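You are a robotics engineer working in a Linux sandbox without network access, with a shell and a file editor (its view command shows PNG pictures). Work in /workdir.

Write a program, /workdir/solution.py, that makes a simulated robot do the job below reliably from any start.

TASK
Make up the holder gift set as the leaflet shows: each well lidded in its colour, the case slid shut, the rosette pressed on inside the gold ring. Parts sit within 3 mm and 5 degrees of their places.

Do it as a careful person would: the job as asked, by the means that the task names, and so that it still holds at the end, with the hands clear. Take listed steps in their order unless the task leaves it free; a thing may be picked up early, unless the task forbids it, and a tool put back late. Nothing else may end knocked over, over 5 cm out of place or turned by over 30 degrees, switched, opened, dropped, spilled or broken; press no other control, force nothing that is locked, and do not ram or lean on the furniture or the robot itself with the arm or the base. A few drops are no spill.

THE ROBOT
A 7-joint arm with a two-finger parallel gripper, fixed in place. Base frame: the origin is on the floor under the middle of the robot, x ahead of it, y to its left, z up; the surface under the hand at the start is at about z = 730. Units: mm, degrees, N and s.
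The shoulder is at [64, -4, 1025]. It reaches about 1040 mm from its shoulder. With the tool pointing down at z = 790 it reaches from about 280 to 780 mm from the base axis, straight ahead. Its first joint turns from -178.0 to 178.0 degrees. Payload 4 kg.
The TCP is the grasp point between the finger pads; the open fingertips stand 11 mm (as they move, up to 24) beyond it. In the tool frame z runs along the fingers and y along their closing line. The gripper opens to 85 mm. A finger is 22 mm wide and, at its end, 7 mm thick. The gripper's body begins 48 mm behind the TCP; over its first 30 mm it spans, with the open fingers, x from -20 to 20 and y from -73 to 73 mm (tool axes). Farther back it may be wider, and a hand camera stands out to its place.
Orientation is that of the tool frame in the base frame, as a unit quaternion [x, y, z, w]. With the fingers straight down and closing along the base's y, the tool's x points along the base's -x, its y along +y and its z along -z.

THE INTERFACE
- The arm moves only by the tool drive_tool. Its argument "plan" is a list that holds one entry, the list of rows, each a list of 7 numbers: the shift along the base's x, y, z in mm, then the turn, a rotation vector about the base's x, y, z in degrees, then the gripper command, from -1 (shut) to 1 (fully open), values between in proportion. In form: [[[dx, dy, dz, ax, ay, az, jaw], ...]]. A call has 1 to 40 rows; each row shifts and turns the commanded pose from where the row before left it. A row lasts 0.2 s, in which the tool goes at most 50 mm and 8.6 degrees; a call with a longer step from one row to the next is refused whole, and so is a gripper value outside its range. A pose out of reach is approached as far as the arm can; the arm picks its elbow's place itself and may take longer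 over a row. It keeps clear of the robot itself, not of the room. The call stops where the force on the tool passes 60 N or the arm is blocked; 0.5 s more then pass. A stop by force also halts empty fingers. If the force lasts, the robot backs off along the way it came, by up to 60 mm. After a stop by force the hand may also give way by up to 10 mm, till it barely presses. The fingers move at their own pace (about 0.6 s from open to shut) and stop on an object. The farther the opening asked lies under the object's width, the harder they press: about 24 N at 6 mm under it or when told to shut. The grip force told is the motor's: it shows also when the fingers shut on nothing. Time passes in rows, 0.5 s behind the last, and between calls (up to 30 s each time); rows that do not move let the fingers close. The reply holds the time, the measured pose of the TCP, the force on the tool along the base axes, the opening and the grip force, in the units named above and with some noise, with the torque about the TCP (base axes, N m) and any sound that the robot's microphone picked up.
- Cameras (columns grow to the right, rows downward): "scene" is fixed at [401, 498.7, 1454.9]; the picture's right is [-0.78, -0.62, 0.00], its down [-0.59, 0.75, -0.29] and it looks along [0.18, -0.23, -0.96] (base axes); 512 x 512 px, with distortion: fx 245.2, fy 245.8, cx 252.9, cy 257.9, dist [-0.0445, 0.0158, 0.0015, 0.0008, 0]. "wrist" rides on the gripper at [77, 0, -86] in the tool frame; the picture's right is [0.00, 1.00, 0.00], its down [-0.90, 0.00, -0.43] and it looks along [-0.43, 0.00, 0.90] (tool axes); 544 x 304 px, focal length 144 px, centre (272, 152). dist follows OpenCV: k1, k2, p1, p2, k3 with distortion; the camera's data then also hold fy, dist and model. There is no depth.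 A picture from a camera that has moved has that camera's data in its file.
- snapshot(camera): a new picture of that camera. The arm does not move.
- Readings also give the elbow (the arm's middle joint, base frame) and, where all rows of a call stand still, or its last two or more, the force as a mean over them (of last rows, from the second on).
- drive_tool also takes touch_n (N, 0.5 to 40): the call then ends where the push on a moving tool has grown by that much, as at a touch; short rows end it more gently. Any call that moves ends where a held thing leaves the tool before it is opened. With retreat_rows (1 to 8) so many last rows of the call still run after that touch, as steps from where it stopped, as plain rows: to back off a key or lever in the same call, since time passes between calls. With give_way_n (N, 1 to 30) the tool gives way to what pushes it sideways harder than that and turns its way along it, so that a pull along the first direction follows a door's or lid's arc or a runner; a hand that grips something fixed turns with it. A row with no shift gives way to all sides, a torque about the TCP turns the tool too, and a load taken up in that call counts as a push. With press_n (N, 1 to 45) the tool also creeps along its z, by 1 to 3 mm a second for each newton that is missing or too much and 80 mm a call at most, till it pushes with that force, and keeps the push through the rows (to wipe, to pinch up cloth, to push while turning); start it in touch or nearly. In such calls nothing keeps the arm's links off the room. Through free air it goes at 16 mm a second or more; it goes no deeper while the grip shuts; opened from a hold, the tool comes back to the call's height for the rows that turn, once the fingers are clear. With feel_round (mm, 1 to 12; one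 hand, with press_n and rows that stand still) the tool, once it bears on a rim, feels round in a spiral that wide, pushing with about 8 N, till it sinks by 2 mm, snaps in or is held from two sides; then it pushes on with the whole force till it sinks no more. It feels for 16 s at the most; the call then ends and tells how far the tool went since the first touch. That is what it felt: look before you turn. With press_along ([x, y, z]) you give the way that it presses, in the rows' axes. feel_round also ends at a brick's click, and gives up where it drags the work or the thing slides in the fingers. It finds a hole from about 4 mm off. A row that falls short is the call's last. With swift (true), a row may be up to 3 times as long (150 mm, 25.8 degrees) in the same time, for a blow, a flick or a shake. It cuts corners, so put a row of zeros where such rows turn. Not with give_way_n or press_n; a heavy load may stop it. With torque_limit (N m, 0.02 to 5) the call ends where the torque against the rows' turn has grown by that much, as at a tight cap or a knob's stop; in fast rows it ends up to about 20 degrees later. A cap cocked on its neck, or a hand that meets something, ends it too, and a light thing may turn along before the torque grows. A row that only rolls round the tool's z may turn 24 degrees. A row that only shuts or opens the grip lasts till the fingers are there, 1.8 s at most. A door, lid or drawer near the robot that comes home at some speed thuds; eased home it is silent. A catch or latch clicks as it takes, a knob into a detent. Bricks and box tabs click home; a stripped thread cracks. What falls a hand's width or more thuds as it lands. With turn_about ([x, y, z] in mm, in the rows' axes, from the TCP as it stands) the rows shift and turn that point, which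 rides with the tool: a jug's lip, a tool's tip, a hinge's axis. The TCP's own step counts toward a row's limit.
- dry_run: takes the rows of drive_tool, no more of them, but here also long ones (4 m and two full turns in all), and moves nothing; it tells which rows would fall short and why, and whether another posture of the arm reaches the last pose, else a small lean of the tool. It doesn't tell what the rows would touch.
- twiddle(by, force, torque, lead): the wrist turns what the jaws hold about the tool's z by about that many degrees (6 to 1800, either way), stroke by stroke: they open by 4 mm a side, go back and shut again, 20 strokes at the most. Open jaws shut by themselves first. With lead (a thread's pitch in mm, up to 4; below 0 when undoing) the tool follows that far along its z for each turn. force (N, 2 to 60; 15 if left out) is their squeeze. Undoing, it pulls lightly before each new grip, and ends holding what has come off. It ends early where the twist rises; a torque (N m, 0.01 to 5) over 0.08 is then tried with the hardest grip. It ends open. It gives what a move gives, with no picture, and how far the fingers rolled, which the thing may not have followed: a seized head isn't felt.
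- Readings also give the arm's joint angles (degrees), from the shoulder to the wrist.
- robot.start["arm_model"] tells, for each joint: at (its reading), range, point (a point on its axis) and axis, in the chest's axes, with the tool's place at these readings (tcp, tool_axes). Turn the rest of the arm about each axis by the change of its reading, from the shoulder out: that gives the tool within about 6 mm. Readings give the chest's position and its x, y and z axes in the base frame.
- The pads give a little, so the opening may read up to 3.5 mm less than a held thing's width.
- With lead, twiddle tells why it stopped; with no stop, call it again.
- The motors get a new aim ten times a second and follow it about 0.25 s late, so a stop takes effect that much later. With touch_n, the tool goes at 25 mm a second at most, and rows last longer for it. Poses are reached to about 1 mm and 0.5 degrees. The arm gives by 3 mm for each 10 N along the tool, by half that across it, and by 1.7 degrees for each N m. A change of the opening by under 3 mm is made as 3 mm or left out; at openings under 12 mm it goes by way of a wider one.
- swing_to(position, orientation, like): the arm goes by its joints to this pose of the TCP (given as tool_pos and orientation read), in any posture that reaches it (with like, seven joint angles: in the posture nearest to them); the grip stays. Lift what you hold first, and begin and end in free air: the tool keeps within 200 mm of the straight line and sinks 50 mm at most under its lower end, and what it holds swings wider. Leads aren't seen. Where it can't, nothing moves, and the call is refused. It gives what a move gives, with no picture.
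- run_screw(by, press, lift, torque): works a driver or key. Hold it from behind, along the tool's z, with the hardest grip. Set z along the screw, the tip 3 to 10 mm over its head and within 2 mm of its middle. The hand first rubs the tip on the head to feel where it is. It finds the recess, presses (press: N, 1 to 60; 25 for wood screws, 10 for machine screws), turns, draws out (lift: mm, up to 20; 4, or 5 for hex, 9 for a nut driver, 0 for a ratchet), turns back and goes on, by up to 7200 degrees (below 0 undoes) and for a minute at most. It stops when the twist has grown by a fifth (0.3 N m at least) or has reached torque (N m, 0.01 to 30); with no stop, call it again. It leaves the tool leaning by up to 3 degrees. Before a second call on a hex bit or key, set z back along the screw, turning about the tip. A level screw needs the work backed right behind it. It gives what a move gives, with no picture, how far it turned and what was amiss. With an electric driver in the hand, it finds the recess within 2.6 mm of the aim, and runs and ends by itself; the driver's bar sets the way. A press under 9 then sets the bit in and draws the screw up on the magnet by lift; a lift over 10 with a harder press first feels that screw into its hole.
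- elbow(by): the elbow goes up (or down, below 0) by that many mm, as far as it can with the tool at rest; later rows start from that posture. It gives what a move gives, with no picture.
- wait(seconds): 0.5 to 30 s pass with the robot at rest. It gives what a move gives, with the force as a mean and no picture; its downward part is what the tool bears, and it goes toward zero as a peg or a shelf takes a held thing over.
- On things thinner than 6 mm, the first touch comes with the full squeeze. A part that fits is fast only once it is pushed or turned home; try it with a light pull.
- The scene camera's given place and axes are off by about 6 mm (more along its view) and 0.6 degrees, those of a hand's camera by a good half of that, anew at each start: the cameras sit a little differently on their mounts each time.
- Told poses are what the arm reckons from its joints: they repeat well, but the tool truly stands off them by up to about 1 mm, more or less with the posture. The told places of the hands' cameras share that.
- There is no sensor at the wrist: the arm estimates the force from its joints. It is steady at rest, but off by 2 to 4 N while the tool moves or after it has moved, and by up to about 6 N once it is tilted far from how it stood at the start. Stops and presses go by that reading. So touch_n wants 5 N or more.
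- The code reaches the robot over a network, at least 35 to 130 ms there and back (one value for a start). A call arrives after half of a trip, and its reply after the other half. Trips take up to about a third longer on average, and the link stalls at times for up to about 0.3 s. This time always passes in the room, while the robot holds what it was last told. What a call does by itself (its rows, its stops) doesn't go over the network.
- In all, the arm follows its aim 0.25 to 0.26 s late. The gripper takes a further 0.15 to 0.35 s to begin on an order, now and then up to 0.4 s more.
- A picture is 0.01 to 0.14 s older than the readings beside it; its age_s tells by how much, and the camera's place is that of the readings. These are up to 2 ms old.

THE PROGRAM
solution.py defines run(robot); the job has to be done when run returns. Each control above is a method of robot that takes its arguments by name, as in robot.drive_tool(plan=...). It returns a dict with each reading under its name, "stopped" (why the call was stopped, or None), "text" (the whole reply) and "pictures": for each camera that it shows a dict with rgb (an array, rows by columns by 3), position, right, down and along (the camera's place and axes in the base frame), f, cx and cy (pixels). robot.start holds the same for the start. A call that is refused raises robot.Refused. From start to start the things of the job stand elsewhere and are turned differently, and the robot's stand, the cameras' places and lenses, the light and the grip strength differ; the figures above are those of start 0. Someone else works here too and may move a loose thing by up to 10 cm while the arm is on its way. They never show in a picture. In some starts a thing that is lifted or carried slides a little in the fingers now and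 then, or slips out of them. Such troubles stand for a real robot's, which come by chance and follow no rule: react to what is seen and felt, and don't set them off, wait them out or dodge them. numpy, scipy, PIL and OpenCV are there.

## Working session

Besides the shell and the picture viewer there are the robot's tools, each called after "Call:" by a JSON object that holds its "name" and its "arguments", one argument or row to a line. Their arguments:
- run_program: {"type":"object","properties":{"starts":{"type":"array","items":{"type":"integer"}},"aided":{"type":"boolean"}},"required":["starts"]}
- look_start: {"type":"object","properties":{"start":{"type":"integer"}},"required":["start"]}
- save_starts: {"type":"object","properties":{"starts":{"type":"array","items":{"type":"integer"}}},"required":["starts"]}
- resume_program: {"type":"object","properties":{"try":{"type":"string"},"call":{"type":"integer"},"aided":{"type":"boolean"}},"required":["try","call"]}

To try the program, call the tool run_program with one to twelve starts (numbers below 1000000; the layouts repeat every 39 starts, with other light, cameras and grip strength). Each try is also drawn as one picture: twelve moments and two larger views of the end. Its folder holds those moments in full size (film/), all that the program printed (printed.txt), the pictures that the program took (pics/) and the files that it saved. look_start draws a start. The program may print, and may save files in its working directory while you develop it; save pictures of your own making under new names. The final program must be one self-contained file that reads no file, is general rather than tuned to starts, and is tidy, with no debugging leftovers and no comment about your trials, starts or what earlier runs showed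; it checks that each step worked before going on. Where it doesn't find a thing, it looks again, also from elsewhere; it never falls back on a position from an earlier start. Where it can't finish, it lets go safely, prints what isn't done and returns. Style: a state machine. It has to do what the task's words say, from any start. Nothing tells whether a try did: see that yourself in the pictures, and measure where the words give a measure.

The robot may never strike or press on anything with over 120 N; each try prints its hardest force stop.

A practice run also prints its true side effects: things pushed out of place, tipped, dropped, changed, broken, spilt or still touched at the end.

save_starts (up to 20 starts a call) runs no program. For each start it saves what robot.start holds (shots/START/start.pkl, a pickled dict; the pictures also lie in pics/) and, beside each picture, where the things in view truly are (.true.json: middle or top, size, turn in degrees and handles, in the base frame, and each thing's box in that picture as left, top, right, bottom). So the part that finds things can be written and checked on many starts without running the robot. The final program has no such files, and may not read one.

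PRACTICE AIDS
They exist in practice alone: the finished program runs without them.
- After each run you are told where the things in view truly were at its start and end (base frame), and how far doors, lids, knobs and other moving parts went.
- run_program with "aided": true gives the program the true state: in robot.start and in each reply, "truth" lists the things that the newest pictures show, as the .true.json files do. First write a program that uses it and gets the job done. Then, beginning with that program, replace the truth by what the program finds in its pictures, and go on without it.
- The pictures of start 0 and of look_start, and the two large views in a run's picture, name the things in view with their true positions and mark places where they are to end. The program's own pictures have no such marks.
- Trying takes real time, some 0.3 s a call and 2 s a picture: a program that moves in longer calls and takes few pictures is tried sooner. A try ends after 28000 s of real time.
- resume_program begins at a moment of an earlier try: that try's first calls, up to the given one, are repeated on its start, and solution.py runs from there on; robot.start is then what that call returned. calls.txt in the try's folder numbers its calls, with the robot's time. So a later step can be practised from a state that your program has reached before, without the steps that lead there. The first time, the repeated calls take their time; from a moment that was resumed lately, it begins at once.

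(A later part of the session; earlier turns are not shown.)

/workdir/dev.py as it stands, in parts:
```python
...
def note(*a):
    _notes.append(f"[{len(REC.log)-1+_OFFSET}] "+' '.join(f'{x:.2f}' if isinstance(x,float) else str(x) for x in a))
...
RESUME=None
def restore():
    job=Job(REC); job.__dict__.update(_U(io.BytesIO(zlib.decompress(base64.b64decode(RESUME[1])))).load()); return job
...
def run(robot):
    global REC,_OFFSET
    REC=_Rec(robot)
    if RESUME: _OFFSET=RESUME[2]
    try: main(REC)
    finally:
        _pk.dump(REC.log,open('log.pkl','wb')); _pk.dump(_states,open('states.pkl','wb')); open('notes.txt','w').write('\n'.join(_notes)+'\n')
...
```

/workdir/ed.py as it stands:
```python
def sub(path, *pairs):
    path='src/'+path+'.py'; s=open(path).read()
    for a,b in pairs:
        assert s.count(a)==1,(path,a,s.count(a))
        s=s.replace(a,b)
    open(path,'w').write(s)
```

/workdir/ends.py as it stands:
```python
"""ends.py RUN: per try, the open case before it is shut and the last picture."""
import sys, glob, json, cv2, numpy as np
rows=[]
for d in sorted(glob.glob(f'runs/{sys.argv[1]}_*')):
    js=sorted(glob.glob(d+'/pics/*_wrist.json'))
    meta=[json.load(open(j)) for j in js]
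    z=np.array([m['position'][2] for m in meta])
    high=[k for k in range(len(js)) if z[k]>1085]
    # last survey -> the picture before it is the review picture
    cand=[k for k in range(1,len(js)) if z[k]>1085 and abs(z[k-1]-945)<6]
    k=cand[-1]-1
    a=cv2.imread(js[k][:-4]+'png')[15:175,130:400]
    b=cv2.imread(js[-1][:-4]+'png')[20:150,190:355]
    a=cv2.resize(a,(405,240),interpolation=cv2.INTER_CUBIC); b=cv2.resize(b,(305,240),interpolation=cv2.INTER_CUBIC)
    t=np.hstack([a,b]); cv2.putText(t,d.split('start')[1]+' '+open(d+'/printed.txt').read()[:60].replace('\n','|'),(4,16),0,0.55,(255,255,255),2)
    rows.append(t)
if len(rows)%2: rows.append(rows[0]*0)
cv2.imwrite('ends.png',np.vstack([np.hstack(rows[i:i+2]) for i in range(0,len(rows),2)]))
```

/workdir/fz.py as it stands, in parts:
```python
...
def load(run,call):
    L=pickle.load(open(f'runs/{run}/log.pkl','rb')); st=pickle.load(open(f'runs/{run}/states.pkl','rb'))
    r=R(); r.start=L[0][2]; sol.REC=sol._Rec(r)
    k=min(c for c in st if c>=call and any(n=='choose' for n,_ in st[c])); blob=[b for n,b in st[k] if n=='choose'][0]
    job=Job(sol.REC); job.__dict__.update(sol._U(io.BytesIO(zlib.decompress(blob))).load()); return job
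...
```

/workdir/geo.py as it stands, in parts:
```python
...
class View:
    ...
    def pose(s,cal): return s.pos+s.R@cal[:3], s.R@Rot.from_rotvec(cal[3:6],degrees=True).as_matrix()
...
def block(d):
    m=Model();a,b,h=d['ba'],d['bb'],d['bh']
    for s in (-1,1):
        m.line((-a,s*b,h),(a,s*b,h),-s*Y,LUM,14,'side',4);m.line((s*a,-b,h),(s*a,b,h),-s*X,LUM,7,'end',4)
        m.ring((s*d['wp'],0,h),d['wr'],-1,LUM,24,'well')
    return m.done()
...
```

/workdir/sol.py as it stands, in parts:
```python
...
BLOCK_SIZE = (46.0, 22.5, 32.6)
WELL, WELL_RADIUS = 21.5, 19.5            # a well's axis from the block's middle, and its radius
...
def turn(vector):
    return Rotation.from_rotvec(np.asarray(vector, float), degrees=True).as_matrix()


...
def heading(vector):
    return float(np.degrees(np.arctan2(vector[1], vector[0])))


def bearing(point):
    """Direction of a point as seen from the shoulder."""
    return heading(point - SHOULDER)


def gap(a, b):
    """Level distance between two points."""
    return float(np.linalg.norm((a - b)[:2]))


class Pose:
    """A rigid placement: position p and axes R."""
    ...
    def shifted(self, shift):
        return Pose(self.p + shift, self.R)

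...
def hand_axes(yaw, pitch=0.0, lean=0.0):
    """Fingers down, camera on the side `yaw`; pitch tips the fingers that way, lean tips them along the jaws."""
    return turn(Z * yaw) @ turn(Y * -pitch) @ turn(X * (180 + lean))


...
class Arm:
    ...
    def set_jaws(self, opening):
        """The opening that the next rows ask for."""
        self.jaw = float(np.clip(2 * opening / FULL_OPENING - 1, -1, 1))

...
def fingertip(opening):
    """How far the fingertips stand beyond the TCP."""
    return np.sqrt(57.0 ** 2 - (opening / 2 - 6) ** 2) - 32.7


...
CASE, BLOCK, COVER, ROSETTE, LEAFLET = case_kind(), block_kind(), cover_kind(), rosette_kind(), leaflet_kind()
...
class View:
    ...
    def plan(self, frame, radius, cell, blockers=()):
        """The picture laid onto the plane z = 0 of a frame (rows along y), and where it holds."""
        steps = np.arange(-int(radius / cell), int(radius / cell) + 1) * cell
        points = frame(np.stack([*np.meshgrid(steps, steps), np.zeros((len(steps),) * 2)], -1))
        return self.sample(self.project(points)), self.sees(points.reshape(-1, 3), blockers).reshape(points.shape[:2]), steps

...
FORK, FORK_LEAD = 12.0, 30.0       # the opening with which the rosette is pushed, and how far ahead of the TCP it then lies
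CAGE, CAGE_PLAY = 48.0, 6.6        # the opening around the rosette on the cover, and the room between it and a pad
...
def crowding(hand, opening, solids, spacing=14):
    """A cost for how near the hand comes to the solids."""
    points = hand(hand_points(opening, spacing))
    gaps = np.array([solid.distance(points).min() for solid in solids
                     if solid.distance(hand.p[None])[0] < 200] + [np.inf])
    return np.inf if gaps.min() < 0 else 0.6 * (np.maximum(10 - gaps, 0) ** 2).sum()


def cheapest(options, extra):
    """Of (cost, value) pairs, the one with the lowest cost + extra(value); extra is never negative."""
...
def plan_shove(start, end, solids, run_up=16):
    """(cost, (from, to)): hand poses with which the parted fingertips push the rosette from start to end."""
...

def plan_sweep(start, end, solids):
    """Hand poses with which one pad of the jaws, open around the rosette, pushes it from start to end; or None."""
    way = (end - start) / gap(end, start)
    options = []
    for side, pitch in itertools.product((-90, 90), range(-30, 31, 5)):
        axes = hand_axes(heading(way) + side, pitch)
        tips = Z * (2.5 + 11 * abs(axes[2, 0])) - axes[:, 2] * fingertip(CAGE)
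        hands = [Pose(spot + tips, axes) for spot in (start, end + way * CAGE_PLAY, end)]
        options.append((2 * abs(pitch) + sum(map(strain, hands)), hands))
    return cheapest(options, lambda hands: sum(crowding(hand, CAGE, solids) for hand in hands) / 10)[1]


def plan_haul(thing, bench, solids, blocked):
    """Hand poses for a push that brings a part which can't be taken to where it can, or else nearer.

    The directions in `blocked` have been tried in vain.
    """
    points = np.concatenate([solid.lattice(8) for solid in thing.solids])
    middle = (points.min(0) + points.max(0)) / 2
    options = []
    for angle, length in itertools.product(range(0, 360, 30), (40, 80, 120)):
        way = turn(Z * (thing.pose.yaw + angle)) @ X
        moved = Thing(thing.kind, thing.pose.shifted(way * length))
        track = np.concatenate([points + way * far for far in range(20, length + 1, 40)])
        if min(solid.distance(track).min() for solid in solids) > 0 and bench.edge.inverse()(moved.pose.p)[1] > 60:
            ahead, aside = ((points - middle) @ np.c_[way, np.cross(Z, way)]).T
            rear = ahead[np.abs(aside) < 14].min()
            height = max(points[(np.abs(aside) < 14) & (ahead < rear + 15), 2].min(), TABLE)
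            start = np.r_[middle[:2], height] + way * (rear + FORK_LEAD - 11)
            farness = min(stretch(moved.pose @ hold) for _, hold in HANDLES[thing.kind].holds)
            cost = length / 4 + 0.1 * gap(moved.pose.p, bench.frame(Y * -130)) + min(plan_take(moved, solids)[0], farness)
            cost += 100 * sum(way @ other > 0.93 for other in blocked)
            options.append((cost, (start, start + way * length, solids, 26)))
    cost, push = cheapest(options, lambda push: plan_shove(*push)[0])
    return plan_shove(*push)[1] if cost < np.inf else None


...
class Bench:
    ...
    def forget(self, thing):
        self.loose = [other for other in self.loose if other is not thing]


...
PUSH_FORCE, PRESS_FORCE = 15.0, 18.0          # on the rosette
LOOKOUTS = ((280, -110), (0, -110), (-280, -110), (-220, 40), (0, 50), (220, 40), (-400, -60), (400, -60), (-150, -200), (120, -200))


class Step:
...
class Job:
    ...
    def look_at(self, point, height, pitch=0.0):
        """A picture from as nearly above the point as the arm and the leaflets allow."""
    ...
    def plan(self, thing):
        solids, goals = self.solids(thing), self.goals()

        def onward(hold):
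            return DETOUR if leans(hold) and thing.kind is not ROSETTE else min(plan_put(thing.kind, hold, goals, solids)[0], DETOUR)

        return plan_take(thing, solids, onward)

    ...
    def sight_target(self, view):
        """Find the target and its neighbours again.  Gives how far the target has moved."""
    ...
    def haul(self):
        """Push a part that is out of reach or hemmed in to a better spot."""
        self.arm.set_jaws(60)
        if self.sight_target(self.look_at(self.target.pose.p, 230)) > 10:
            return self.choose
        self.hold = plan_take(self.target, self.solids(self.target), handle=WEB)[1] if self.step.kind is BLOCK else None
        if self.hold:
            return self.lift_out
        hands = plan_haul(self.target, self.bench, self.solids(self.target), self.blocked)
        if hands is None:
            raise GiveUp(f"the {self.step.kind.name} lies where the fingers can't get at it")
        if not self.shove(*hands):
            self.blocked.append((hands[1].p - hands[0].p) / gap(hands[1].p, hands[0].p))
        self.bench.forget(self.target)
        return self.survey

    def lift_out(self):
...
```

```bash
cd /workdir && python3 - <<'E'
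import re
s=open('ends.py').read()
s=s.replace("k=cand[-1]-1","k=(cand[-1]-1) if cand else len(js)-1")
open('ends.py','w').write(s)
E
python3 ends.py 116; sed -n '/\[576\]/,/\[589\]/p' runs/117_start9027/notes.txt | cut -c1-220; grep -n "over\|touch" runs/117_start9027/notes.txt | tail -3 | cut -c1-200; cat dev.py
```

```text
[576]   squeeze 37.50 38.10 1.70
[585]   density 0.57
[585]   clings? [-17.5 -23.    0. ] TRUE [ -4.6 -16.3]
[589]   squeeze 42.00 42.20 0.30
230:[280]   held cover 0.74 2 [ 0.5 -0.1 -0.5] [-0.2 -0.9  0.1] 12.20 ERR [-0.2  0.1  0.3] yaw 0.1 tilt 0
271:[344]   over 0.34 [ 0.3  0.7 -0.6] [ 0.   0.2 -0.1] ERR [ 1.6 -1.5  2.7] yaw -4.9 tilt 11
272:[346]   touch [-0.5 -0.   0.4] [-1.6 -0.2  0.3]

# ---- dev wrapper
import pickle as _pk
np.set_printoptions(suppress=True,precision=1,linewidth=200)
class _Rec:
    def __init__(s, r): s.r=r; s.start=r.start; s.Refused=r.Refused; s.log=[('start',{},r.start)]
    def __getattr__(s, n):
        def f(**kw):
            out=getattr(s.r,n)(**kw); s.log.append((n,kw,out))
            if out.get('stopped') and 'changed by as much' not in out['stopped']: note('   STOP',out['stopped'][:110])
            for l in out['text'].split('\n'):
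                if l.startswith('sound') or 'heard' in l: note('   SOUND',l[:100])
            return out
        return f
_notes=[]
def note(*a):
    _notes.append(f"[{len(REC.log)-1+_OFFSET}] "+' '.join(f'{x:.2f}' if isinstance(x,float) else str(x) for x in a))
def describe(pivot, old, new):
    rel = pivot.inverse() @ new @ old.inverse() @ pivot
    return rel.p, turn_of(rel.R)
def truth(thing):
    key={'block':'block','cover':'sliding','rosette':'rosette','case':'case'}.get(thing.kind.name,'knobbed')
    mid={'block':(0,0,16.3),'cover':(4.6,0,5.5),'rosette':(0,0,10.5),'case':(0,0,36.5)}.get(thing.kind.name,(0,0,12.8))
    c=thing.pose(mid); ts=[t for t in (REC.log[-1][2].get('truth') or []) if key in t['name']]
    if not ts: return ()
    t=min(ts,key=lambda t:np.linalg.norm(c-t['centre']))
    return 'ERR',turn(Z*45)@(c-t['centre']),'yaw %.1f'%wrap(thing.pose.yaw-t['yaw'],thing.kind.period or 1e-9),'tilt',t['tilt']
import io,base64,zlib,traceback
_G=globals(); _states={}; _OFFSET=0
_KINDS={k.name:k for k in [CASE,BLOCK,COVER,ROSETTE,LEAFLET,EDGE,*LIDS.values()]}
class _P(_pk.Pickler):
    def persistent_id(s,o):
        if isinstance(o,Kind): return 'K'+o.name
        if o is REC: return 'R'
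        if isinstance(o,type) and _G.get(o.__name__) is o: return 'C'+o.__name__
class _U(_pk.Unpickler):
    def persistent_load(s,i): return _KINDS[i[1:]] if i[0]=='K' else REC if i=='R' else _G[i[1:]]
def checkpoint(job,state):
    note('==',state.__name__)
    f=io.BytesIO(); _P(f).dump({k:v for k,v in job.__dict__.items() if isinstance(v,Pose) or not callable(v)}); _states.setdefault(len(REC.log)-1+_OFFSET,[]).append((state.__name__,zlib.compress(f.getvalue())))
RESUME=None
def restore():
    job=Job(REC); job.__dict__.update(_U(io.BytesIO(zlib.decompress(base64.b64decode(RESUME[1])))).load()); return job
def main(robot):
    job=Job(robot)
    if RESUME:
        job=restore(); job.find_case=getattr(job,RESUME[0])
    job.run()
def run(robot):
    global REC,_OFFSET
    REC=_Rec(robot)
    if RESUME: _OFFSET=RESUME[2]
    try: main(REC)
    finally:
        _pk.dump(REC.log,open('log.pkl','wb')); _pk.dump(_states,open('states.pkl','wb')); open('notes.txt','w').write('\n'.join(_notes)+'\n')
def ring_truth():
    t={x['name']:np.array(x['centre']) for x in REC.log[-1][2].get('truth') or []}
    if 'stick-on rosette' not in t or 'sliding fretwork lid' not in t: return ()
    return 'TRUE',(turn(Z*45)@(t['stick-on rosette']-t['sliding fretwork lid']))[:2]+(4.6,0)
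```

View /workdir/ends.png

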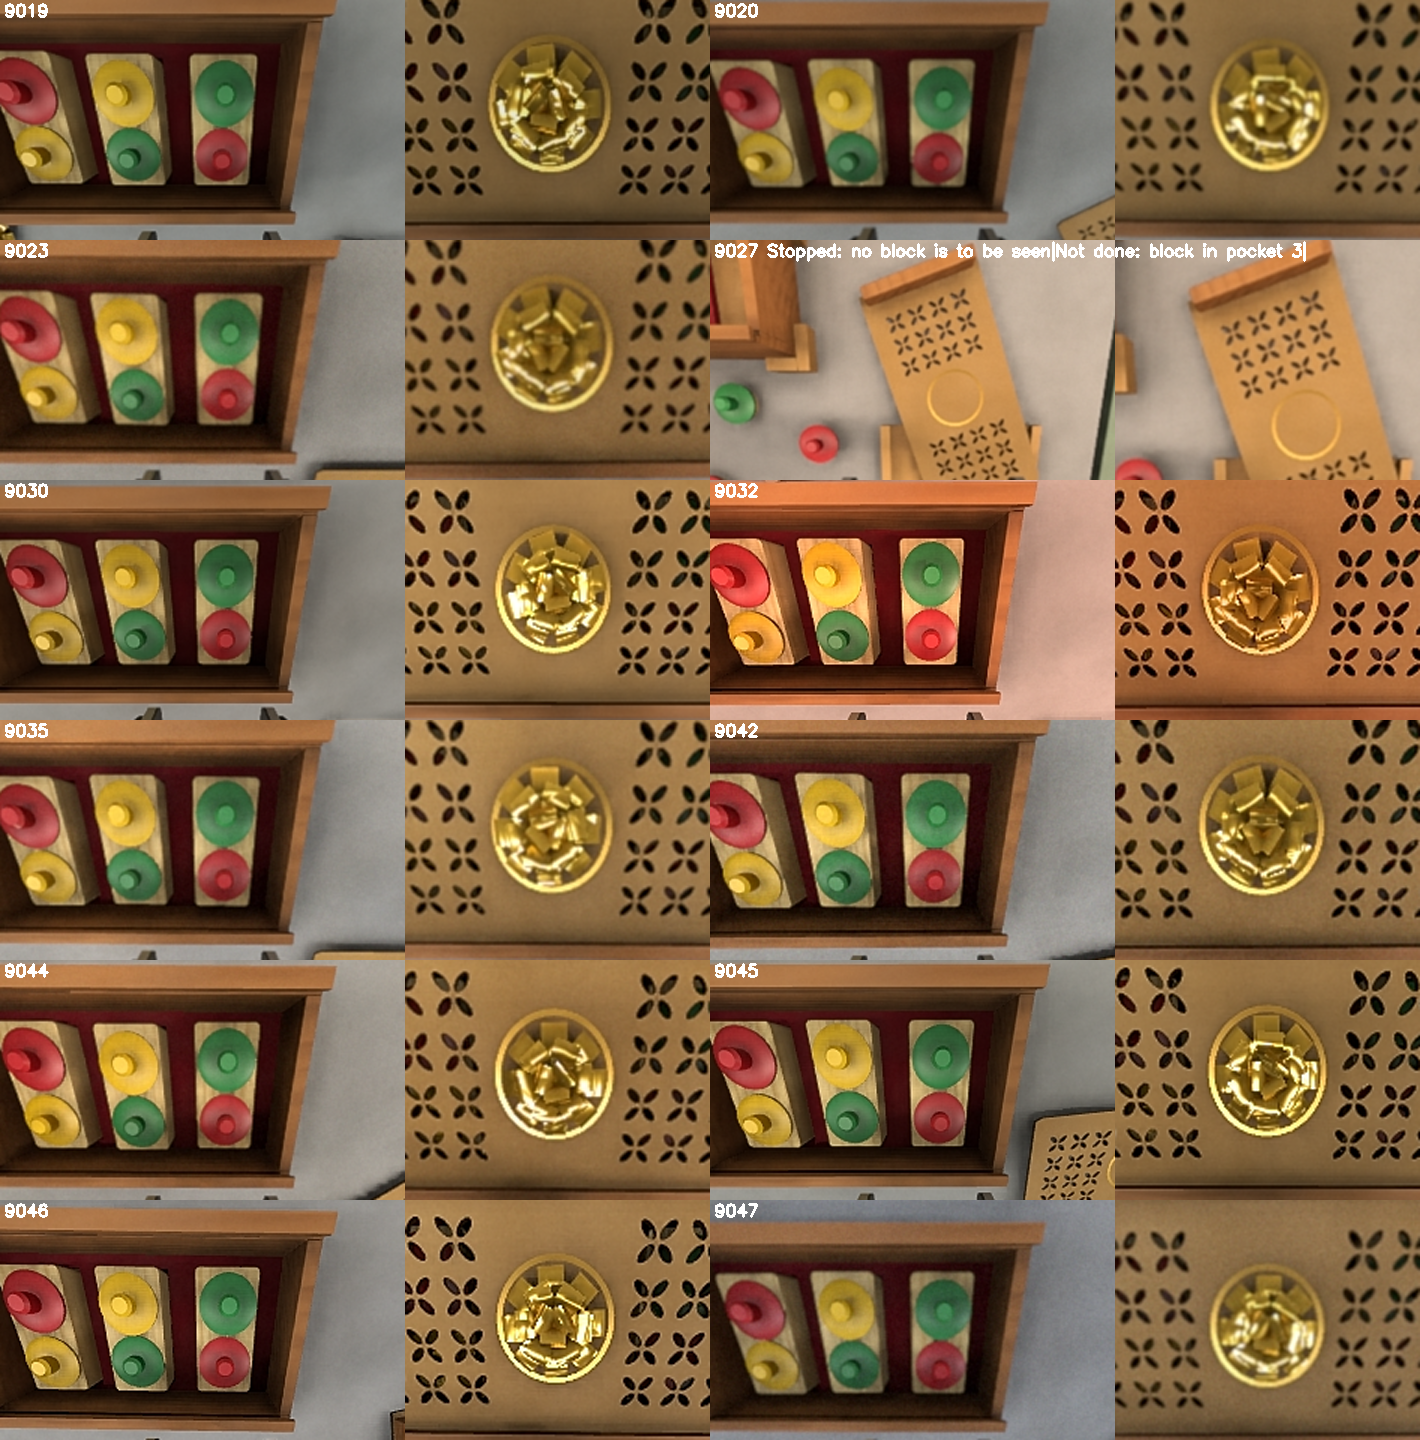

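```bash
cd /workdir && sed -n '/\[33[0-9]\] == pinch/,$p' runs/117_start9027/notes.txt | grep -v "squeeze.* 0\.[0-2]0$" | cut -c1-170 | head -70; cat src/a_head.py | sed -n 1,40p
```

```text
"""Make up the holder gift set: blocks into the case, a lid on each well, cover slid shut, rosette on.

The program is a state machine (see Job).  Everything is located with the hand camera, by fitting
edge models of the parts to its pictures.  Units: mm, degrees, N.
"""
import functools
import itertools

import cv2
import numpy as np
from scipy.spatial.transform import Rotation

X, Y, Z = np.eye(3)

# Robot
SHOULDER = np.array([60.0, 0.0, 1025.0])
WRIST_TO_TCP = 309.5
FOLD, REACH = 255.0, 716.0    # how near to the shoulder and how far from it the wrist centre may be
INNER_RADIUS = 330.0          # paths keep this far from the first joint's axis
MAX_ROLL = 150.0              # of the hand from the arm's heading, to stay within the last joint's range
FLIPPED = 125.0               # of the fifth joint: the wrist has passed its stretched position and turned over
FULL_OPENING = 85.0
TABLE = 730.0

# The set.  The case's x points to its open end; the cover's x points to its lip, from the middle of the gold ring.
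CASE_SIZE = (122.0, 65.1, 73.0)           # half length, half width, height
SILL, FELT, FLOOR = 61.6, 12.0, 6.3       # heights of the open end's wall, the insert and the pockets' floor
POCKETS = (-70.1, 0.0, 70.1)
BLOCK_SIZE = (46.0, 22.5, 32.6)
WELL, WELL_RADIUS = 21.5, 19.5            # a well's axis from the block's middle, and its radius
PLUG, DISC, KNOB = 6.5, 9.5, 25.6         # heights on a knobbed lid
COVER_ENDS, PLATE = (-112.5, 121.7), 4.0
LIP = (110.1, 53.7, 15.1)                 # inner face, half length, height
ROSETTE_SIZE = (19.75, 21.0)              # middle to a side of its eight-sided foot, height
```

```bash
cd /workdir && grep -n "def rosette_on_cover" -A32 src/f_find.py; grep -n "^CASE\|^COVER\|^STOPS\|^SILL\|^PLATE\|^LIP\|^ROSETTE\|def fingers\|def fingertip\|^HAND_BODY" -A3 src/d_shapes.py | head -90
```

```text
132:def rosette_on_cover(view, cover):
133-    """The rosette's place in the cover's frame, or None: where it best explains what is yellower or brighter than the wood."""
134-    image, clear, steps = view.plan(cover.pose.shifted(Z * 6), 105, 0.5)
135-    x, y = np.meshgrid(steps, steps)
136-    radius = np.hypot(x, y)
137-    around = (radius > 30) & (radius < 33)
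138-    contrast, glare = off_colour(image, around), image[..., 1] / np.median(image[around][:, 1])
139-    wood = (clear & (np.abs(y) < 52) & ((radius < 24) | (radius > 29.5))).astype(np.float32)       # without the gold ring
140-
141-    _, density, _, spot = cv2.minMaxLoc(cv2.blur(wood * (contrast > 0.06) * (glare > 0.55), (60, 60)))
142-    note("  density", density)  # DEV
143-    if density < 0.35:
144-        return None
145-    distance = np.hypot(x - steps[spot[0]], y - steps[spot[1]])
146-    gold = (contrast > 0.5 * np.median(contrast[distance < 15])) | (glare > 1.2)
147-    fit = 2 * cv2.filter2D(wood * gold, -1, PETAL_SHARE) - cv2.filter2D(wood, -1, PETAL_SHARE ** 2)
148-    return np.r_[steps[list(cv2.minMaxLoc(fit, (distance < 14).astype(np.uint8))[3])], 0]
149-
150-
151-def find_rosettes(view, ground, radius, blockers):
152-    guesses = search(view, ROSETTE, ground, radius, 2.0, 12, 0.6, blockers)
153-    return [centre_rosette(view, guess) for guess in guesses
154-            if round_kind(view, guess.pose, blockers) is ROSETTE and stands_on_table(view, guess, 32, blockers)]
155-
156-
157-def find_blocks(view, ground, radius, blockers):
158-    blocks = [refine(guess, [view], (5, 5, 0, 0, 0, 5), (3, 2, 2), blockers)
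159-              for guess in search(view, BLOCK, ground, radius, 2.0, 6, 0.55, blockers)]
160-    return [block for block in blocks if block.score > 0.87 and stands_on_table(view, block, 58, blockers)]
161-
162-
163-def find_case(view):
164-    guesses = search(view, CASE, table_at(view.camera.p), 450, 3.5, 3, 0.4)
63:def fingertip(opening):
64-    """How far the fingertips stand beyond the TCP."""
65-    return np.sqrt(57.0 ** 2 - (opening / 2 - 6) ** 2) - 32.7
66-
--
68:def fingers(opening):
69-    tip, inner, links = fingertip(opening), opening / 2, []
70-    for side in (-1, 1):
71-        joint = (side * (inner + 24), tip - 52)
--
79:HAND_BODY = [Box.between((-20, -30, -78), (20, 30, -48)), Box.between((-38, -45, -320), (38, 45, -78)),
80-             Box.between((50, -21, -115), (100, 21, -75))]
81-
82-# Colour weights that rise on going into a surface.
--
197:CASE, BLOCK, COVER, ROSETTE, LEAFLET = case_kind(), block_kind(), cover_kind(), rosette_kind(), leaflet_kind()
198-EDGE = Kind("table edge", [Outline.line((-130, 0, 0), (130, 0, 0), Y, BRIGHT, 4)], [], [], 360)
199:STOPS = Box.between((-CASE_SIZE[0] - 13, -CASE_SIZE[1] - 13, 0), (CASE_SIZE[0] + 13, CASE_SIZE[1] + 13, 12))
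200-FITTINGS = Kind("pocket floors", [CASE.face], [], [Box.between((-113, -55, 0), (113, 55, FLOOR))], 360)
201-FELT_INSERT = Kind("felt", [CASE.face], [], [Box.between((x - 11, -55, 0), (x + 11, 55, FELT)) for x in (-105, -35, 35, 105)] +
202-                   [Box.between((-113, y - 4, 0), (113, y + 4, FELT)) for y in (-51.5, 51.5)], 360)
203:CASE_BULK = Box.between((-CASE_SIZE[0], -CASE_SIZE[1], 0), CASE_SIZE)
204-LIDS = {"red": lid_kind("red lid", RED), "yellow": lid_kind("yellow lid", YELLOW), "green": lid_kind("green lid", GREEN)}
205-TABLE_TOP = Box.between((-2000, -2000, 0), (2000, 2000, TABLE))
206-
```

```bash
cd /workdir && sed -n '268,$p' runs/117_start9027/notes.txt | grep -v "squeeze.* 0\.[0-2]0$" | cut -c1-150 | head -60; sed -n 66,80p src/d_shapes.py; grep -n "def case_kind" -A26 src/d_shapes.py;  grep -n "def cover_kind" -A26 src/d_shapes.py
```

```text
[337]   squeeze 40.05 40.30 1.00
[340] == stick
[344]   over 0.34 [ 0.3  0.7 -0.6] [ 0.   0.2 -0.1] ERR [ 1.6 -1.5  2.7] yaw -4.9 tilt 11
[346]   touch [-0.5 -0.   0.4] [-1.6 -0.2  0.3]
[346] == release
[350]   density 0.50
[350]   clings? [-13.5 -25.    0. ] TRUE [ -1.8 -17.7]
[382]   squeeze 39.90 40.00 0.40
[387]   squeeze 39.75 40.00 0.80
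[394]   squeeze 39.45 40.00 0.80
[403]   density 0.56
[403]   clings? [-14.5 -22.5   0. ] TRUE [ -3.2 -16.3]
[441]   squeeze 39.45 40.00 1.30
[450]   density 0.64
[450]   clings? [-13.5 -22.5   0. ] TRUE [  0.4 -17. ]
[486]   squeeze 39.60 39.70 0.40
[497]   squeeze 39.00 39.00 0.90
[506]   density 0.62
[506]   clings? [-14.  -22.5   0. ] TRUE [ -1.1 -17. ]
[560]   squeeze 38.25 38.40 0.60
[569]   squeeze 37.80 38.10 0.80
[574]   squeeze 37.65 38.40 0.30
[576]   squeeze 37.50 38.10 1.70
[585]   density 0.57
[585]   clings? [-17.5 -23.    0. ] TRUE [ -4.6 -16.3]
[589]   squeeze 42.00 42.20 0.30
[591]   squeeze 41.85 41.90 0.60
[596]   squeeze 41.70 41.90 1.00
[601]   squeeze 41.55 42.20 1.00
[610]   density 0.53
[610]   clings? [ -6.5 -28.    0. ] TRUE [ -6.7 -28.3]
[614]   squeeze 42.00 42.20 1.20
[623]   density 0.52
[623]   clings? [ -6.5 -28.    0. ] TRUE [ -6. -29.]
[627]   squeeze 42.00 41.90 0.60
[636]   density 0.53
[636]   clings? [ -6.5 -28.    0. ] TRUE [ -6.7 -28.3]
[640]   squeeze 42.00 42.20 1.30
[646] == check_top
[648]   case 0.52 [-0.5 -0.  -0.1] [ 0.  0. -0.]
[648]   result 0.78 [-0.6 -0.   0.1] [ 0.1 -0.1 -0.1] ERR [-0.6 -1.6 -0.3] yaw 0.0 tilt 0
[648]   density 0.61
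[648]   ring [ -6.  -28.5   0. ] False ERR [ 0.1 -0.4  0.6] yaw -13.0 tilt 0 TRUE [ -6.7 -29.7]
[648] == nudge
[648] == finish


def fingers(opening):
    tip, inner, links = fingertip(opening), opening / 2, []
    for side in (-1, 1):
        joint = (side * (inner + 24), tip - 52)
        links += [Box.link((side * (inner + 3.75), tip), (side * (inner + 3.75), tip - 38), 7.5, 22),
                  Box.link((side * (inner + 5), tip - 38), joint, 10, 27),
                  Box.link((side * (inner + 7.7), tip - 41), (side * 12.7, -77), 12, 39),
                  Box.link(joint, (side * 60, -78), 14, 27)]
    return links


HAND_BODY = [Box.between((-20, -30, -78), (20, 30, -48)), Box.between((-38, -45, -320), (38, 45, -78)),
             Box.between((50, -21, -115), (100, 21, -75))]
132:def case_kind():
133-    (a, b, top), face, details, solids = CASE_SIZE, [], [], []
134-    x, y = a - 9.0, b - 9.7
135-    for s in (-1, 1):
136-        face += [Outline.line((-a, s * b, top), (a, s * b, top), -s * Y, WARM),
137-                 Outline.line((-x, s * y, top), (a, s * y, top), s * Y, OCHRE)]
138-        details.append(Outline.line((a, s * b, top), (a, s * y, top), -X, WARM))
139-        solids.append(Box.between((-a, s * y, 0), (a, s * b, top)))
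140-        for centre, (z, side) in itertools.product(POCKETS, ((FELT + 0.5, -1), (FLOOR + 1, 1))):
141-            details += [Outline.line((centre + s * 23.6, -47.3, z), (centre + s * 23.6, 47.3, z), -s * X, NOT_RED, 9, side),
142-                        Outline.line((centre - 23.6, s * 47.3, z), (centre + 23.6, s * 47.3, z), -s * Y, NOT_RED, 9, side)]
143-    for s, z, edges in ((-1, top, face), (1, SILL, details)):
144-        edges += [Outline.line((s * a, -y, z), (s * a, y, z), -s * X, WARM, 5),
145-                  Outline.line((s * x, -y, z), (s * x, y, z), s * X, OCHRE, 5)]
146-        solids.append(Box.between((s * x, -y, 0), (s * a, y, z)))
147-    return Kind("case", face, details, solids, 360)
148-
149-
150-def block_kind():
151-    (a, b, top), face = BLOCK_SIZE, []
152-    for s in (-1, 1):
153-        face += [Outline.line((-a, s * b, top), (a, s * b, top), -s * Y, BRIGHT),
154-                 Outline.line((s * a, -b, top), (s * a, b, top), -s * X, BRIGHT),
155-                 Outline.ring((s * WELL, 0, top), WELL_RADIUS, -1, BRIGHT, 24)]
156-    return Kind("block", face, [], [Holder.between((-a, -b, 0), (a, b, top))], 180)
157-
158-
169:def cover_kind():
170-    (front, back), b, (lip, lip_b, lip_top) = COVER_ENDS, 59.7, LIP
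171-    face = [Outline.line((front, 5 - b, 0), (front, b - 5, 0), X, WARM, 5),
172-            Outline.line((lip, -lip_b, lip_top), (lip, lip_b, lip_top), X, RED),
173-            Outline.line((back, -lip_b, lip_top), (back, lip_b, lip_top), -X, RED)]
174-    details = []
175-    for s in (-1, 1):
176-        face.append(Outline.line((front + 6, s * b, 0), (back, s * b, 0), -s * Y, WARM))
177-        details.append(Outline.line((lip, s * lip_b, lip_top), (back, s * lip_b, lip_top), -s * Y, RED, 3))
178-    petal = Outline([(6.5, -2, 0), (6.5, 2, 0)], X, [-Y, Y], WARM)
179-    details += [petal.placed(pose) for pose in PETALS]
180-    solids = [Box.between((lip, -lip_b, 0), (back, lip_b, lip_top)), Box.between((front, -b, -PLATE), (back, b, 0))]
181-    return Kind("cover", face, details, solids, 360, rest=12.0)
182-
183-
184-def rosette_kind():
185-    face = [Outline.ring((0, 0, 7), 20, 1, WARM, 32)]
186-    return Kind("rosette", face, [], [Drum.between((-22, -22, 0), (22, 22, ROSETTE_SIZE[1]))], 45)
187-
188-
189-def leaflet_kind():
190-    """A sheet on a stand; its origin is the middle of its foot, and it leans back along y."""
191-    face = [Outline.line((-210, 0, 0), (210, 0, 0), Y, WHITE)]
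192-    details = [Outline.line((s * 210, 0, 0), SHEET((s * 210, 297, 0)), -s * X, WHITE) for s in (-1, 1)]
193-    return Kind("leaflet", face, details, [Box.between((-212, 0, -30), (212, 297, 0)).placed(SHEET)], 360)
194-
195-
```

```bash
cd /workdir && ls runs/116_start9027 && wc -l runs/116_start9027/calls.txt && sed -n '60,110p' runs/116_start9027/calls.txt | cut -c1-150; sed -n '/\[5[0-9]\] == choose/,/\[8[0-9]\] == seat/p' runs/117_start9027/notes.txt | cut -c1-170 | head -50
```

```text
calls.txt
film
film.png
pics
printed.txt
solution.py
131 runs/116_start9027/calls.txt
60 138.6 s snapshot
61 142.9 s drive_tool
62 143.1 s snapshot
63 144.5 s drive_tool
64 146.9 s drive_tool
65 148.9 s drive_tool
66 150.7 s drive_tool
67 150.8 s snapshot
68 155.1 s drive_tool
69 155.2 s snapshot
70 156.4 s drive_tool
71 157.2 s drive_tool
72 160.6 s drive_tool
73 162.4 s drive_tool
74 164.2 s drive_tool
75 165.8 s drive_tool
76 165.9 s snapshot
77 167.9 s drive_tool
78 168.0 s snapshot
79 170.4 s drive_tool
80 170.5 s snapshot
81 173.6 s drive_tool
82 173.7 s snapshot
83 177.2 s drive_tool
84 177.3 s snapshot
85 180.8 s drive_tool
86 180.9 s snapshot
87 185.4 s drive_tool
88 185.5 s snapshot
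89 190.1 s drive_tool
90 190.2 s snapshot
91 195.2 s drive_tool
92 195.3 s snapshot
93 198.3 s drive_tool
94 198.4 s snapshot
95 204.1 s drive_tool
96 204.2 s snapshot
97 210.6 s drive_tool
98 210.8 s snapshot
99 215.0 s drive_tool
100 215.1 s snapshot
101 218.0 s drive_tool
102 218.1 s snapshot
103 220.1 s drive_tool
104 231.5 s swing_to
105 234.2 s drive_tool
106 234.3 s snapshot
107 236.3 s drive_tool
108 236.4 s snapshot
109 238.2 s drive_tool
110 238.4 s snapshot
[55] == choose
[55] == approach
[56] block in pocket 2 cost 487.85 tip 20.00 lean -20.00 roll -77.08
[57]   seen block 1.00 [-233.8  176.2    0. ] ERR [-0.  -0.4  0.3] yaw 0.2 tilt 0
[57] == grasp
[59]   down [-0.4 -0.8 -2.3] [-1.1 -1.1  0.1]
[60]   grip 49.60 19.50 [-1.4 -0.3  1.8]
[60] == carry
[62]   held block 0.83 2 [0.2 3.7 1.2] [2.  0.3 0.6] 48.60 ERR [-0.1 -1.   0.5] yaw -0.5 tilt 3
[62] == rest
[62]   rest at [-350. -110.    0.] -60.00
[64]   held block 0.90 2 [-0.2  0.4 -0. ] [ 0.2 -0.1 -0.9] 48.60 ERR [ 0.4 -0.7 -0.2] yaw 0.6 tilt 1
[68] == choose
[68] == approach
[69] block in pocket 2 cost 3.48 tip 0.00 lean 0.00 roll 11.80
[70]   seen block 1.00 [-349.5 -110.3    0. ] ERR [ 0.2 -0.8  0.3] yaw 0.0 tilt 0
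[70] == grasp
[72]   down [ 0.  -0.   0.5] [-0.4 -0.2  1.2]
[73]   grip 44.80 20.10 [-0.5 -1.2  1.2]
[73] == carry
[75]   held block 0.99 2 [ 0.5  0.3 -0.8] [ 0.1 -0.2  0.2] 44.80 ERR [ 0.2 -0.4 -0. ] yaw -0.1 tilt 0
[76] == seat
[77]   held block 0.91 2 [ 0.5 -0.1 -0.9] [-0.2  0.2  0.1] 44.80 ERR [-0.2 -0.4  1.1] yaw 0.3 tilt 0
[77]   case 0.45 [0.4 0.1 0.3] [0. 0. 0.]
[80]   touch (0, 0) [0.2 0.4 1.1] [-1.1 -1.7  1. ]
[82] == inspect
[86]   case 0.54 [ 0.3 -0.1  0.1] [ 0.  0. -0.]
[86]   result 0.96 [-0.3  0.2  0.8] [0.7 0.  0.2] ERR [-0.6 -1.1  1.4] yaw 0.3 tilt 0
[86] == choose
[86] == hunt
[92] == choose
[92] == approach
[93] block in pocket 3 cost 11.99 tip 0.00 lean 0.00 roll -72.37
[94]   seen block 1.00 [-123.  -215.4    0. ] ERR [ 0.5 -0.8  0.3] yaw 0.2 tilt 0
[94] == grasp
[96]   down [ 0.6  0.1 -0.3] [-1.8 -1.  -0.2]
[97]   grip 44.80 20.00 [-1.5 -0.9 -0.7]
[97] == carry
[99]   held block 0.86 2 [-0.5 -0.  -0.6] [-0.7 -0.3  0. ] 44.80 ERR [-0.2 -1.2 -0.2] yaw 0.3 tilt 0
[100] == seat
[101]   held block 0.91 2 [ 0.3 -0.1 -0.8] [-0.3  0.7  0. ] 44.80 ERR [-0.1 -0.5  0.7] yaw -0.4 tilt 1
[101]   case 0.39 [-0.1  0.2  0.3] [0.  0.  0.1]
[104]   touch (0, 0) [0.5 0.7 1.2] [-0.8 -1.2  0.9]
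[106] == inspect
[110]   case 0.47 [-0.1 -0.  -0.1] [ 0.  0. -0.]
[110]   result 1.00 [-0.8  0.4  0.5] [ 0.3  0.5 -0. ] ERR [-0.1 -1.3  1.1] yaw 0.1 tilt 0
[110] == choose
[110] == approach
[111] red lid on the far well of block 1 cost 9.64 tip 0.00 lean 0.00 roll 3.10
[112]   seen red lid 1.00 [ 132.4 -153.1    0. ] ERR [-0.8 -1.  -0.2] yaw 0.0 tilt 0
```

View /workdir/runs/116_start9027/film.png

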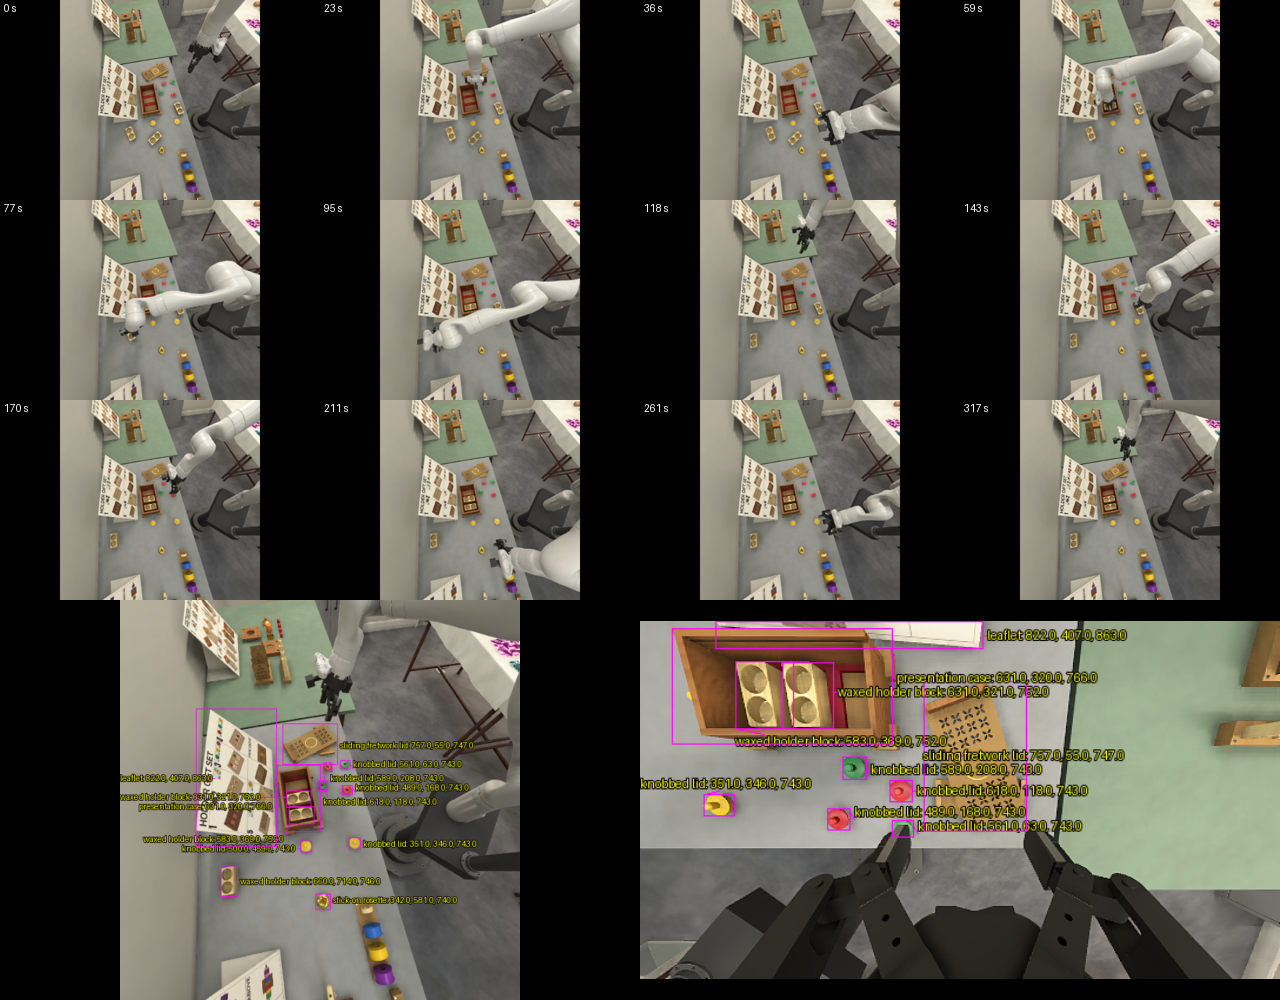

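```bash
cd /workdir && cp -r src src_v8 && python3 - <<'E'
from ed import sub
sub('g_plan',
('''    for side, pitch in itertools.product((-90, 90), range(-30, 31, 5)):
        axes = hand_axes(heading(way) + side, pitch)
        tips = Z * (2.5 + 11 * abs(axes[2, 0])) - axes[:, 2] * fingertip(CAGE)
        hands = [Pose(spot + tips, axes) for spot in (start, end + way * CAGE_PLAY, end)]
        options.append((2 * abs(pitch) + sum(map(strain, hands)), hands))
''','''    for side, pitch, height in itertools.product((-90, 90), range(-30, 31, 5), (2.5, 9.5)):       # low, or over the case's rim
        axes = hand_axes(heading(way) + side, pitch)
        tips = Z * (height + 11 * abs(axes[2, 0])) - axes[:, 2] * fingertip(CAGE)
        hands = [Pose(spot + tips, axes) for spot in (start, end + way * CAGE_PLAY, end)]
        options.append((2 * abs(pitch) + 10 * height + sum(map(strain, hands)), hands))
'''),
('''def plan_sweep(start, end, solids):''','''def plan_drag(block, shift, solids):
    """(cost, (from, to)): hand poses with which the fingertips, dipped into a well, draw a block along."""
    options = []
    for x, pitch in itertools.product((-WELL, WELL), range(35, 56, 5)):
        well = block.pose((x, 0, BLOCK_SIZE[2] - 8))
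        axes = hand_axes(bearing(well), pitch)
        start = Pose(well + turn(Z * bearing(well)) @ (pitch / 6, 0, 11 * abs(axes[2, 0])) - axes[:, 2] * fingertip(FORK), axes)
        hands = [start, start.shifted(shift)]
        options.append((pitch + 0.2 * gap(well, block.pose.p + shift) + sum(map(strain, hands)), hands))
    return cheapest(options, lambda hands: sum(crowding(hand, FORK, solids) for hand in hands))


def plan_sweep(start, end, solids):'''),
('''    """Hand poses for a push that brings a part which can't be taken to where it can, or else nearer.

    The directions in `blocked` have been tried in vain.
    """
''','''    """Hand poses for a push or a drag that brings a part which can't be taken to where it can, or else nearer.

    The directions in `blocked` have been tried in vain.
    """
    def stroke(start, shift):
        push = plan_shove(start, start + shift, solids, 26)
        return min(push, plan_drag(thing, shift, solids), key=lambda plan: plan[0]) if thing.kind is BLOCK else push

'''),
('''            options.append((cost, (start, start + way * length, solids, 26)))
    cost, push = cheapest(options, lambda push: plan_shove(*push)[0])
    return plan_shove(*push)[1] if cost < np.inf else None
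''','''            options.append((cost, (start, way * length)))
    cost, move = cheapest(options, lambda move: stroke(*move)[0])
    return stroke(*move)[1] if cost < np.inf else None
'''))
sub('h_job',
('''LOOKOUTS = ((280, -110), (0, -110), (-280, -110), (-220, 40), (0, 50), (220, 40), (-400, -60), (400, -60), (-150, -200), (120, -200))
''','''LOOKOUTS = ((280, -110), (0, -110), (-280, -110), (-220, 40), (0, 50), (220, 40), (-400, -60), (400, -60),
            (-150, -200), (120, -200), (-300, 140), (300, 140))
'''),
('''        """Push a part that is out of reach or hemmed in to a better spot."""''','''        """Bring a part that is out of reach or hemmed in to a better spot."""'''),
('''        self.bench.forget(self.target)
        return self.survey
''','''        self.arm.set_jaws(60)
        self.sight_target(self.look_at(self.target.pose.p, 230))
        return self.survey
'''))
E
cat exp45.py; cat build.py; sed -n '20,58p' runs/116_start9027/calls.txt | tr '\n' ';'; python3 - <<'E'
import glob,json
for j in sorted(glob.glob('/workdir/runs/116_start9027/pics/*_wrist.json'))[:24]:
    m=json.load(open(j)); print(j[-15:],[round(v) for v in m['position']])
E
```

```text
def main(r):
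    job=restore(); job.arm.note(r.start); job.find_case=getattr(job,RESUME[0]); job.run()
import sys,glob,re,pickle,base64
parts=''.join(open(f).read() for f in sorted(glob.glob('src/*.py')))
extra=[]
for a in sys.argv[1:]:
    if a.endswith('.py'): extra.append(open(a).read())
    else:   # RUN:CALL[:STATE]
        run,call,*name=a.split(':'); st=pickle.load(open(f'runs/{run}/states.pkl','rb'))[int(call)]
        n,b=st[0] if not name else next((s for s in st if s[0]==name[0]),(name[0],st[0][1]))
        extra.append(f'\nRESUME=({n!r},{base64.b64encode(b)!r},{call})\n'); print('resume in',n)
clean=''.join(l for l in parts.splitlines(True) if not l.rstrip().endswith('# DEV'))
open('solution.py','w').write(''.join([parts]+extra) if extra else clean)
open('sol.py','w').write(parts+'\ndef note(*a): pass\ndef describe(*a): return ()\ndef truth(*a): return ()\ndef ring_truth(): return ()\ndef checkpoint(*a): pass\n')
20 50.0 s drive_tool;21 52.4 s drive_tool;22 54.2 s drive_tool;23 56.0 s drive_tool;24 56.1 s snapshot;25 59.3 s drive_tool;26 59.4 s snapshot;27 60.5 s drive_tool;28 61.3 s drive_tool;29 64.6 s drive_tool;30 66.4 s drive_tool;31 68.2 s drive_tool;32 69.8 s drive_tool;33 69.9 s snapshot;34 72.0 s drive_tool;35 72.1 s snapshot;36 77.0 s drive_tool;37 77.1 s snapshot;38 78.9 s drive_tool;39 81.2 s drive_tool;40 83.4 s drive_tool;41 85.4 s drive_tool;42 87.4 s drive_tool;43 87.5 s snapshot;44 94.6 s drive_tool;45 94.7 s snapshot;46 100.7 s drive_tool;47 103.1 s drive_tool;48 107.5 s drive_tool;49 109.0 s drive_tool;50 110.8 s drive_tool;51 118.2 s drive_tool;52 118.3 s snapshot;53 121.2 s drive_tool;54 121.3 s snapshot;55 124.1 s drive_tool;56 124.2 s snapshot;57 135.5 s drive_tool;58 135.6 s snapshot;/000_wrist.json [372, 98, 1136]
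/004_wrist.json [533, 221, 1129]
/006_wrist.json [613, 295, 1029]
/009_wrist.json [631, 263, 958]
/012_wrist.json [574, 292, 967]
/014_wrist.json [644, 326, 956]
/017_wrist.json [752, 44, 1099]
/019_wrist.json [552, 242, 1099]
/022_wrist.json [354, 439, 1100]
/025_wrist.json [444, 611, 929]
/031_wrist.json [443, 610, 885]
/034_wrist.json [642, 417, 887]
/043_wrist.json [566, 411, 945]
/045_wrist.json [624, 354, 944]
/048_wrist.json [629, 519, 916]
/055_wrist.json [628, 519, 916]
/058_wrist.json [636, 694, 960]
/068_wrist.json [752, 44, 1100]
/070_wrist.json [552, 242, 1100]
/072_wrist.json [354, 439, 1100]
/075_wrist.json [354, 440, 1020]
/077_wrist.json [383, 285, 1020]
/080_wrist.json [455, 210, 931]
/086_wrist.json [455, 210, 886]
```

```bash
cd /workdir && cat > exp46.py <<'E'
def main(r):
    job=restore(); job.arm.note(r.start); job.find_case=getattr(job,RESUME[0]); job.steps=job.steps[:3]; job.run()
E
python3 build.py dev.py 117_start9027:55:choose exp46.py
```

```text
resume in choose
```

Call:
{"name": "resume_program", "arguments": {
  "try": "116_start9027",
  "call": 43,
  "aided": true
}}

```text
start 9027: the program ran to its end; ended at 311 s after 110 calls; force stops 0; side effects: none; picture: runs/118_start9027/film.png
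truly, at the start (base frame, mm): waxed holder block middle [590.0, 610.0, 746.0], turned -29.0 degrees; waxed holder block middle [425.0, 537.0, 746.0], turned 76.0 degrees; waxed holder block middle [392.0, 255.0, 746.0], turned -35.0 degrees; knobbed lid middle [489.0, 168.0, 743.0], turned -40.0 degrees; knobbed lid middle [351.0, 346.0, 743.0], turned -73.0 degrees; knobbed lid middle [561.0, 63.0, 743.0], turned -36.0 degrees; knobbed lid middle [500.0, 459.0, 743.0], turned -70.0 degrees; knobbed lid middle [589.0, 208.0, 743.0], turned -25.0 degrees; knobbed lid middle [618.0, 118.0, 743.0], turned 106.0 degrees; sliding fretwork lid middle [757.0, 55.0, 747.0], turned 64.0 degrees; stick-on rosette middle [342.0, 581.0, 740.0], turned -25.0 degrees; presentation case middle [631.0, 320.0, 766.0], turned -45.0 degrees
truly, at the end (base frame, mm): waxed holder block middle [681.0, 271.0, 752.0], turned 45.0 degrees; waxed holder block middle [583.0, 369.0, 752.0], turned 45.0 degrees; waxed holder block middle [632.0, 320.0, 752.0], turned 45.0 degrees; knobbed lid middle [489.0, 168.0, 743.0], turned -40.0 degrees; knobbed lid middle [351.0, 346.0, 743.0], turned -73.0 degrees; knobbed lid middle [561.0, 63.0, 743.0], turned -36.0 degrees; knobbed lid middle [500.0, 459.0, 743.0], turned -70.0 degrees; knobbed lid middle [589.0, 208.0, 743.0], turned -25.0 degrees; knobbed lid middle [618.0, 118.0, 743.0], turned 106.0 degrees; sliding fretwork lid middle [757.0, 55.0, 747.0], turned 64.0 degrees; stick-on rosette middle [342.0, 581.0, 740.0], turned -25.0 degrees; presentation case middle [631.0, 320.0, 766.0], turned -45.0 degrees; leaflet middle [822.0, 407.0, 863.0], turned -49.0 degrees
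```

```bash
cd /workdir && cut -c1-170 runs/118_start9027/notes.txt | grep -v "held\|case \|touch" | head -60
```

```text
[55] == choose
[55] == approach
[56] block in pocket 2 cost 487.85 tip 20.00 lean -20.00 roll -77.33
[57]   seen block 0.99 [-260.4  267.6    0. ] ERR [-1.3  0.4  0.3] yaw 0.6 tilt 0
[57] == choose
[57] == approach
[57] == haul
[59]   seen block 1.00 [-259.7  267.3    0. ] ERR [-0.6  0.1  0.3] yaw 0.4 tilt 0
[59]   push [  33.7 -115.2    0. ] tip 40.00
[62]   pushed [0.3 0.2 0. ] [-0.2 -1.5 -1.4]
[66] == survey
[72] edge -273.00 [('green lid', 49.0, -110.0), ('red lid', 133.0, -153.0), ('cover', 277.0, -104.0), ('red lid', 9.0, -208.0), ('yellow lid', -216.0, -180.0), ('yellow l
[72] == choose
[72] == hunt
[76] == choose
[76] == approach
[77] block in pocket 2 cost 8.31 tip 0.00 lean 0.00 roll -72.37
[78]   seen block 1.00 [-123.4 -215.8    0. ] ERR [ 0.1 -1.2  0.3] yaw 0.2 tilt 0
[78] == grasp
[80]   down [-0.4  0.6 -0.3] [-0.7 -0.2 -0.7]
[81]   grip 44.80 20.10 [-0.7 -0.5  0.7]
[81] == carry
[84] == seat
[90] == inspect
[94]   result 0.97 [-0.3  0.1  0.7] [0.4 0.4 0.2] ERR [-0.5 -1.   1.3] yaw 0.3 tilt 0
[94] == choose
[94] == hunt
[108] == choose
[108] == approach
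[108] == haul
[110]   seen block 1.00 [-251.7  247.9    0. ] ERR [0.4 0.5 0.3] yaw 0.1 tilt 0
[110]   push [  29.  -116.5    0. ] tip 35.00
[113]   pushed [ 0.9  0.9 -0.3] [-0.9 -1.8 -1.3]
[117] == survey
[123] edge -276.00 [('green lid', 49.0, -110.0), ('red lid', 133.0, -153.0), ('cover', 277.0, -104.0), ('red lid', 9.0, -208.0), ('yellow lid', -216.0, -180.0), ('yellow 
[123] == choose
[123] == hunt
[131] == choose
[131] == approach
[131] == haul
[133]   seen block 1.00 [-247.4  233.2    0. ] ERR [-0.2 -0.8  0.3] yaw -0.4 tilt 0
[133]   push [  39.4 -152.2    0. ] tip 45.00
[136]   pushed [1.2 1.9 2.1] [ 0.1 -1.4  1.1]
[140]   seen block 1.00 [-209.6   90.1    0. ] ERR [ 0.3 -0.2  0.3] yaw 0.4 tilt 0
[140] == survey
[146] edge -273.00 [('green lid', 49.0, -110.0), ('red lid', 133.0, -153.0), ('cover', 277.0, -104.0), ('red lid', 9.0, -208.0), ('yellow lid', -216.0, -180.0), ('yellow 
[146] == choose
[146] == approach
[147] block in pocket 3 cost 42.90 tip 10.00 lean 0.00 roll -79.51
[148]   seen block 1.00 [-209.8   89.9    0. ] ERR [ 0.2 -0.4  0.3] yaw 0.4 tilt 0
[148] == grasp
[150]   down [-0.2 -0.1 -0.1] [-0.9 -0.2 -1. ]
[151]   grip 44.80 19.40 [-1.4  0.4  1.6]
[151] == carry
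[154] == seat
[160] == inspect
[164]   result 1.00 [-0.  -0.2  1.2] [-0.   0.2 -0.3] ERR [ 0.4 -0.7  1.8] yaw -0.2 tilt 0
[164] == choose
[164] == finish
```

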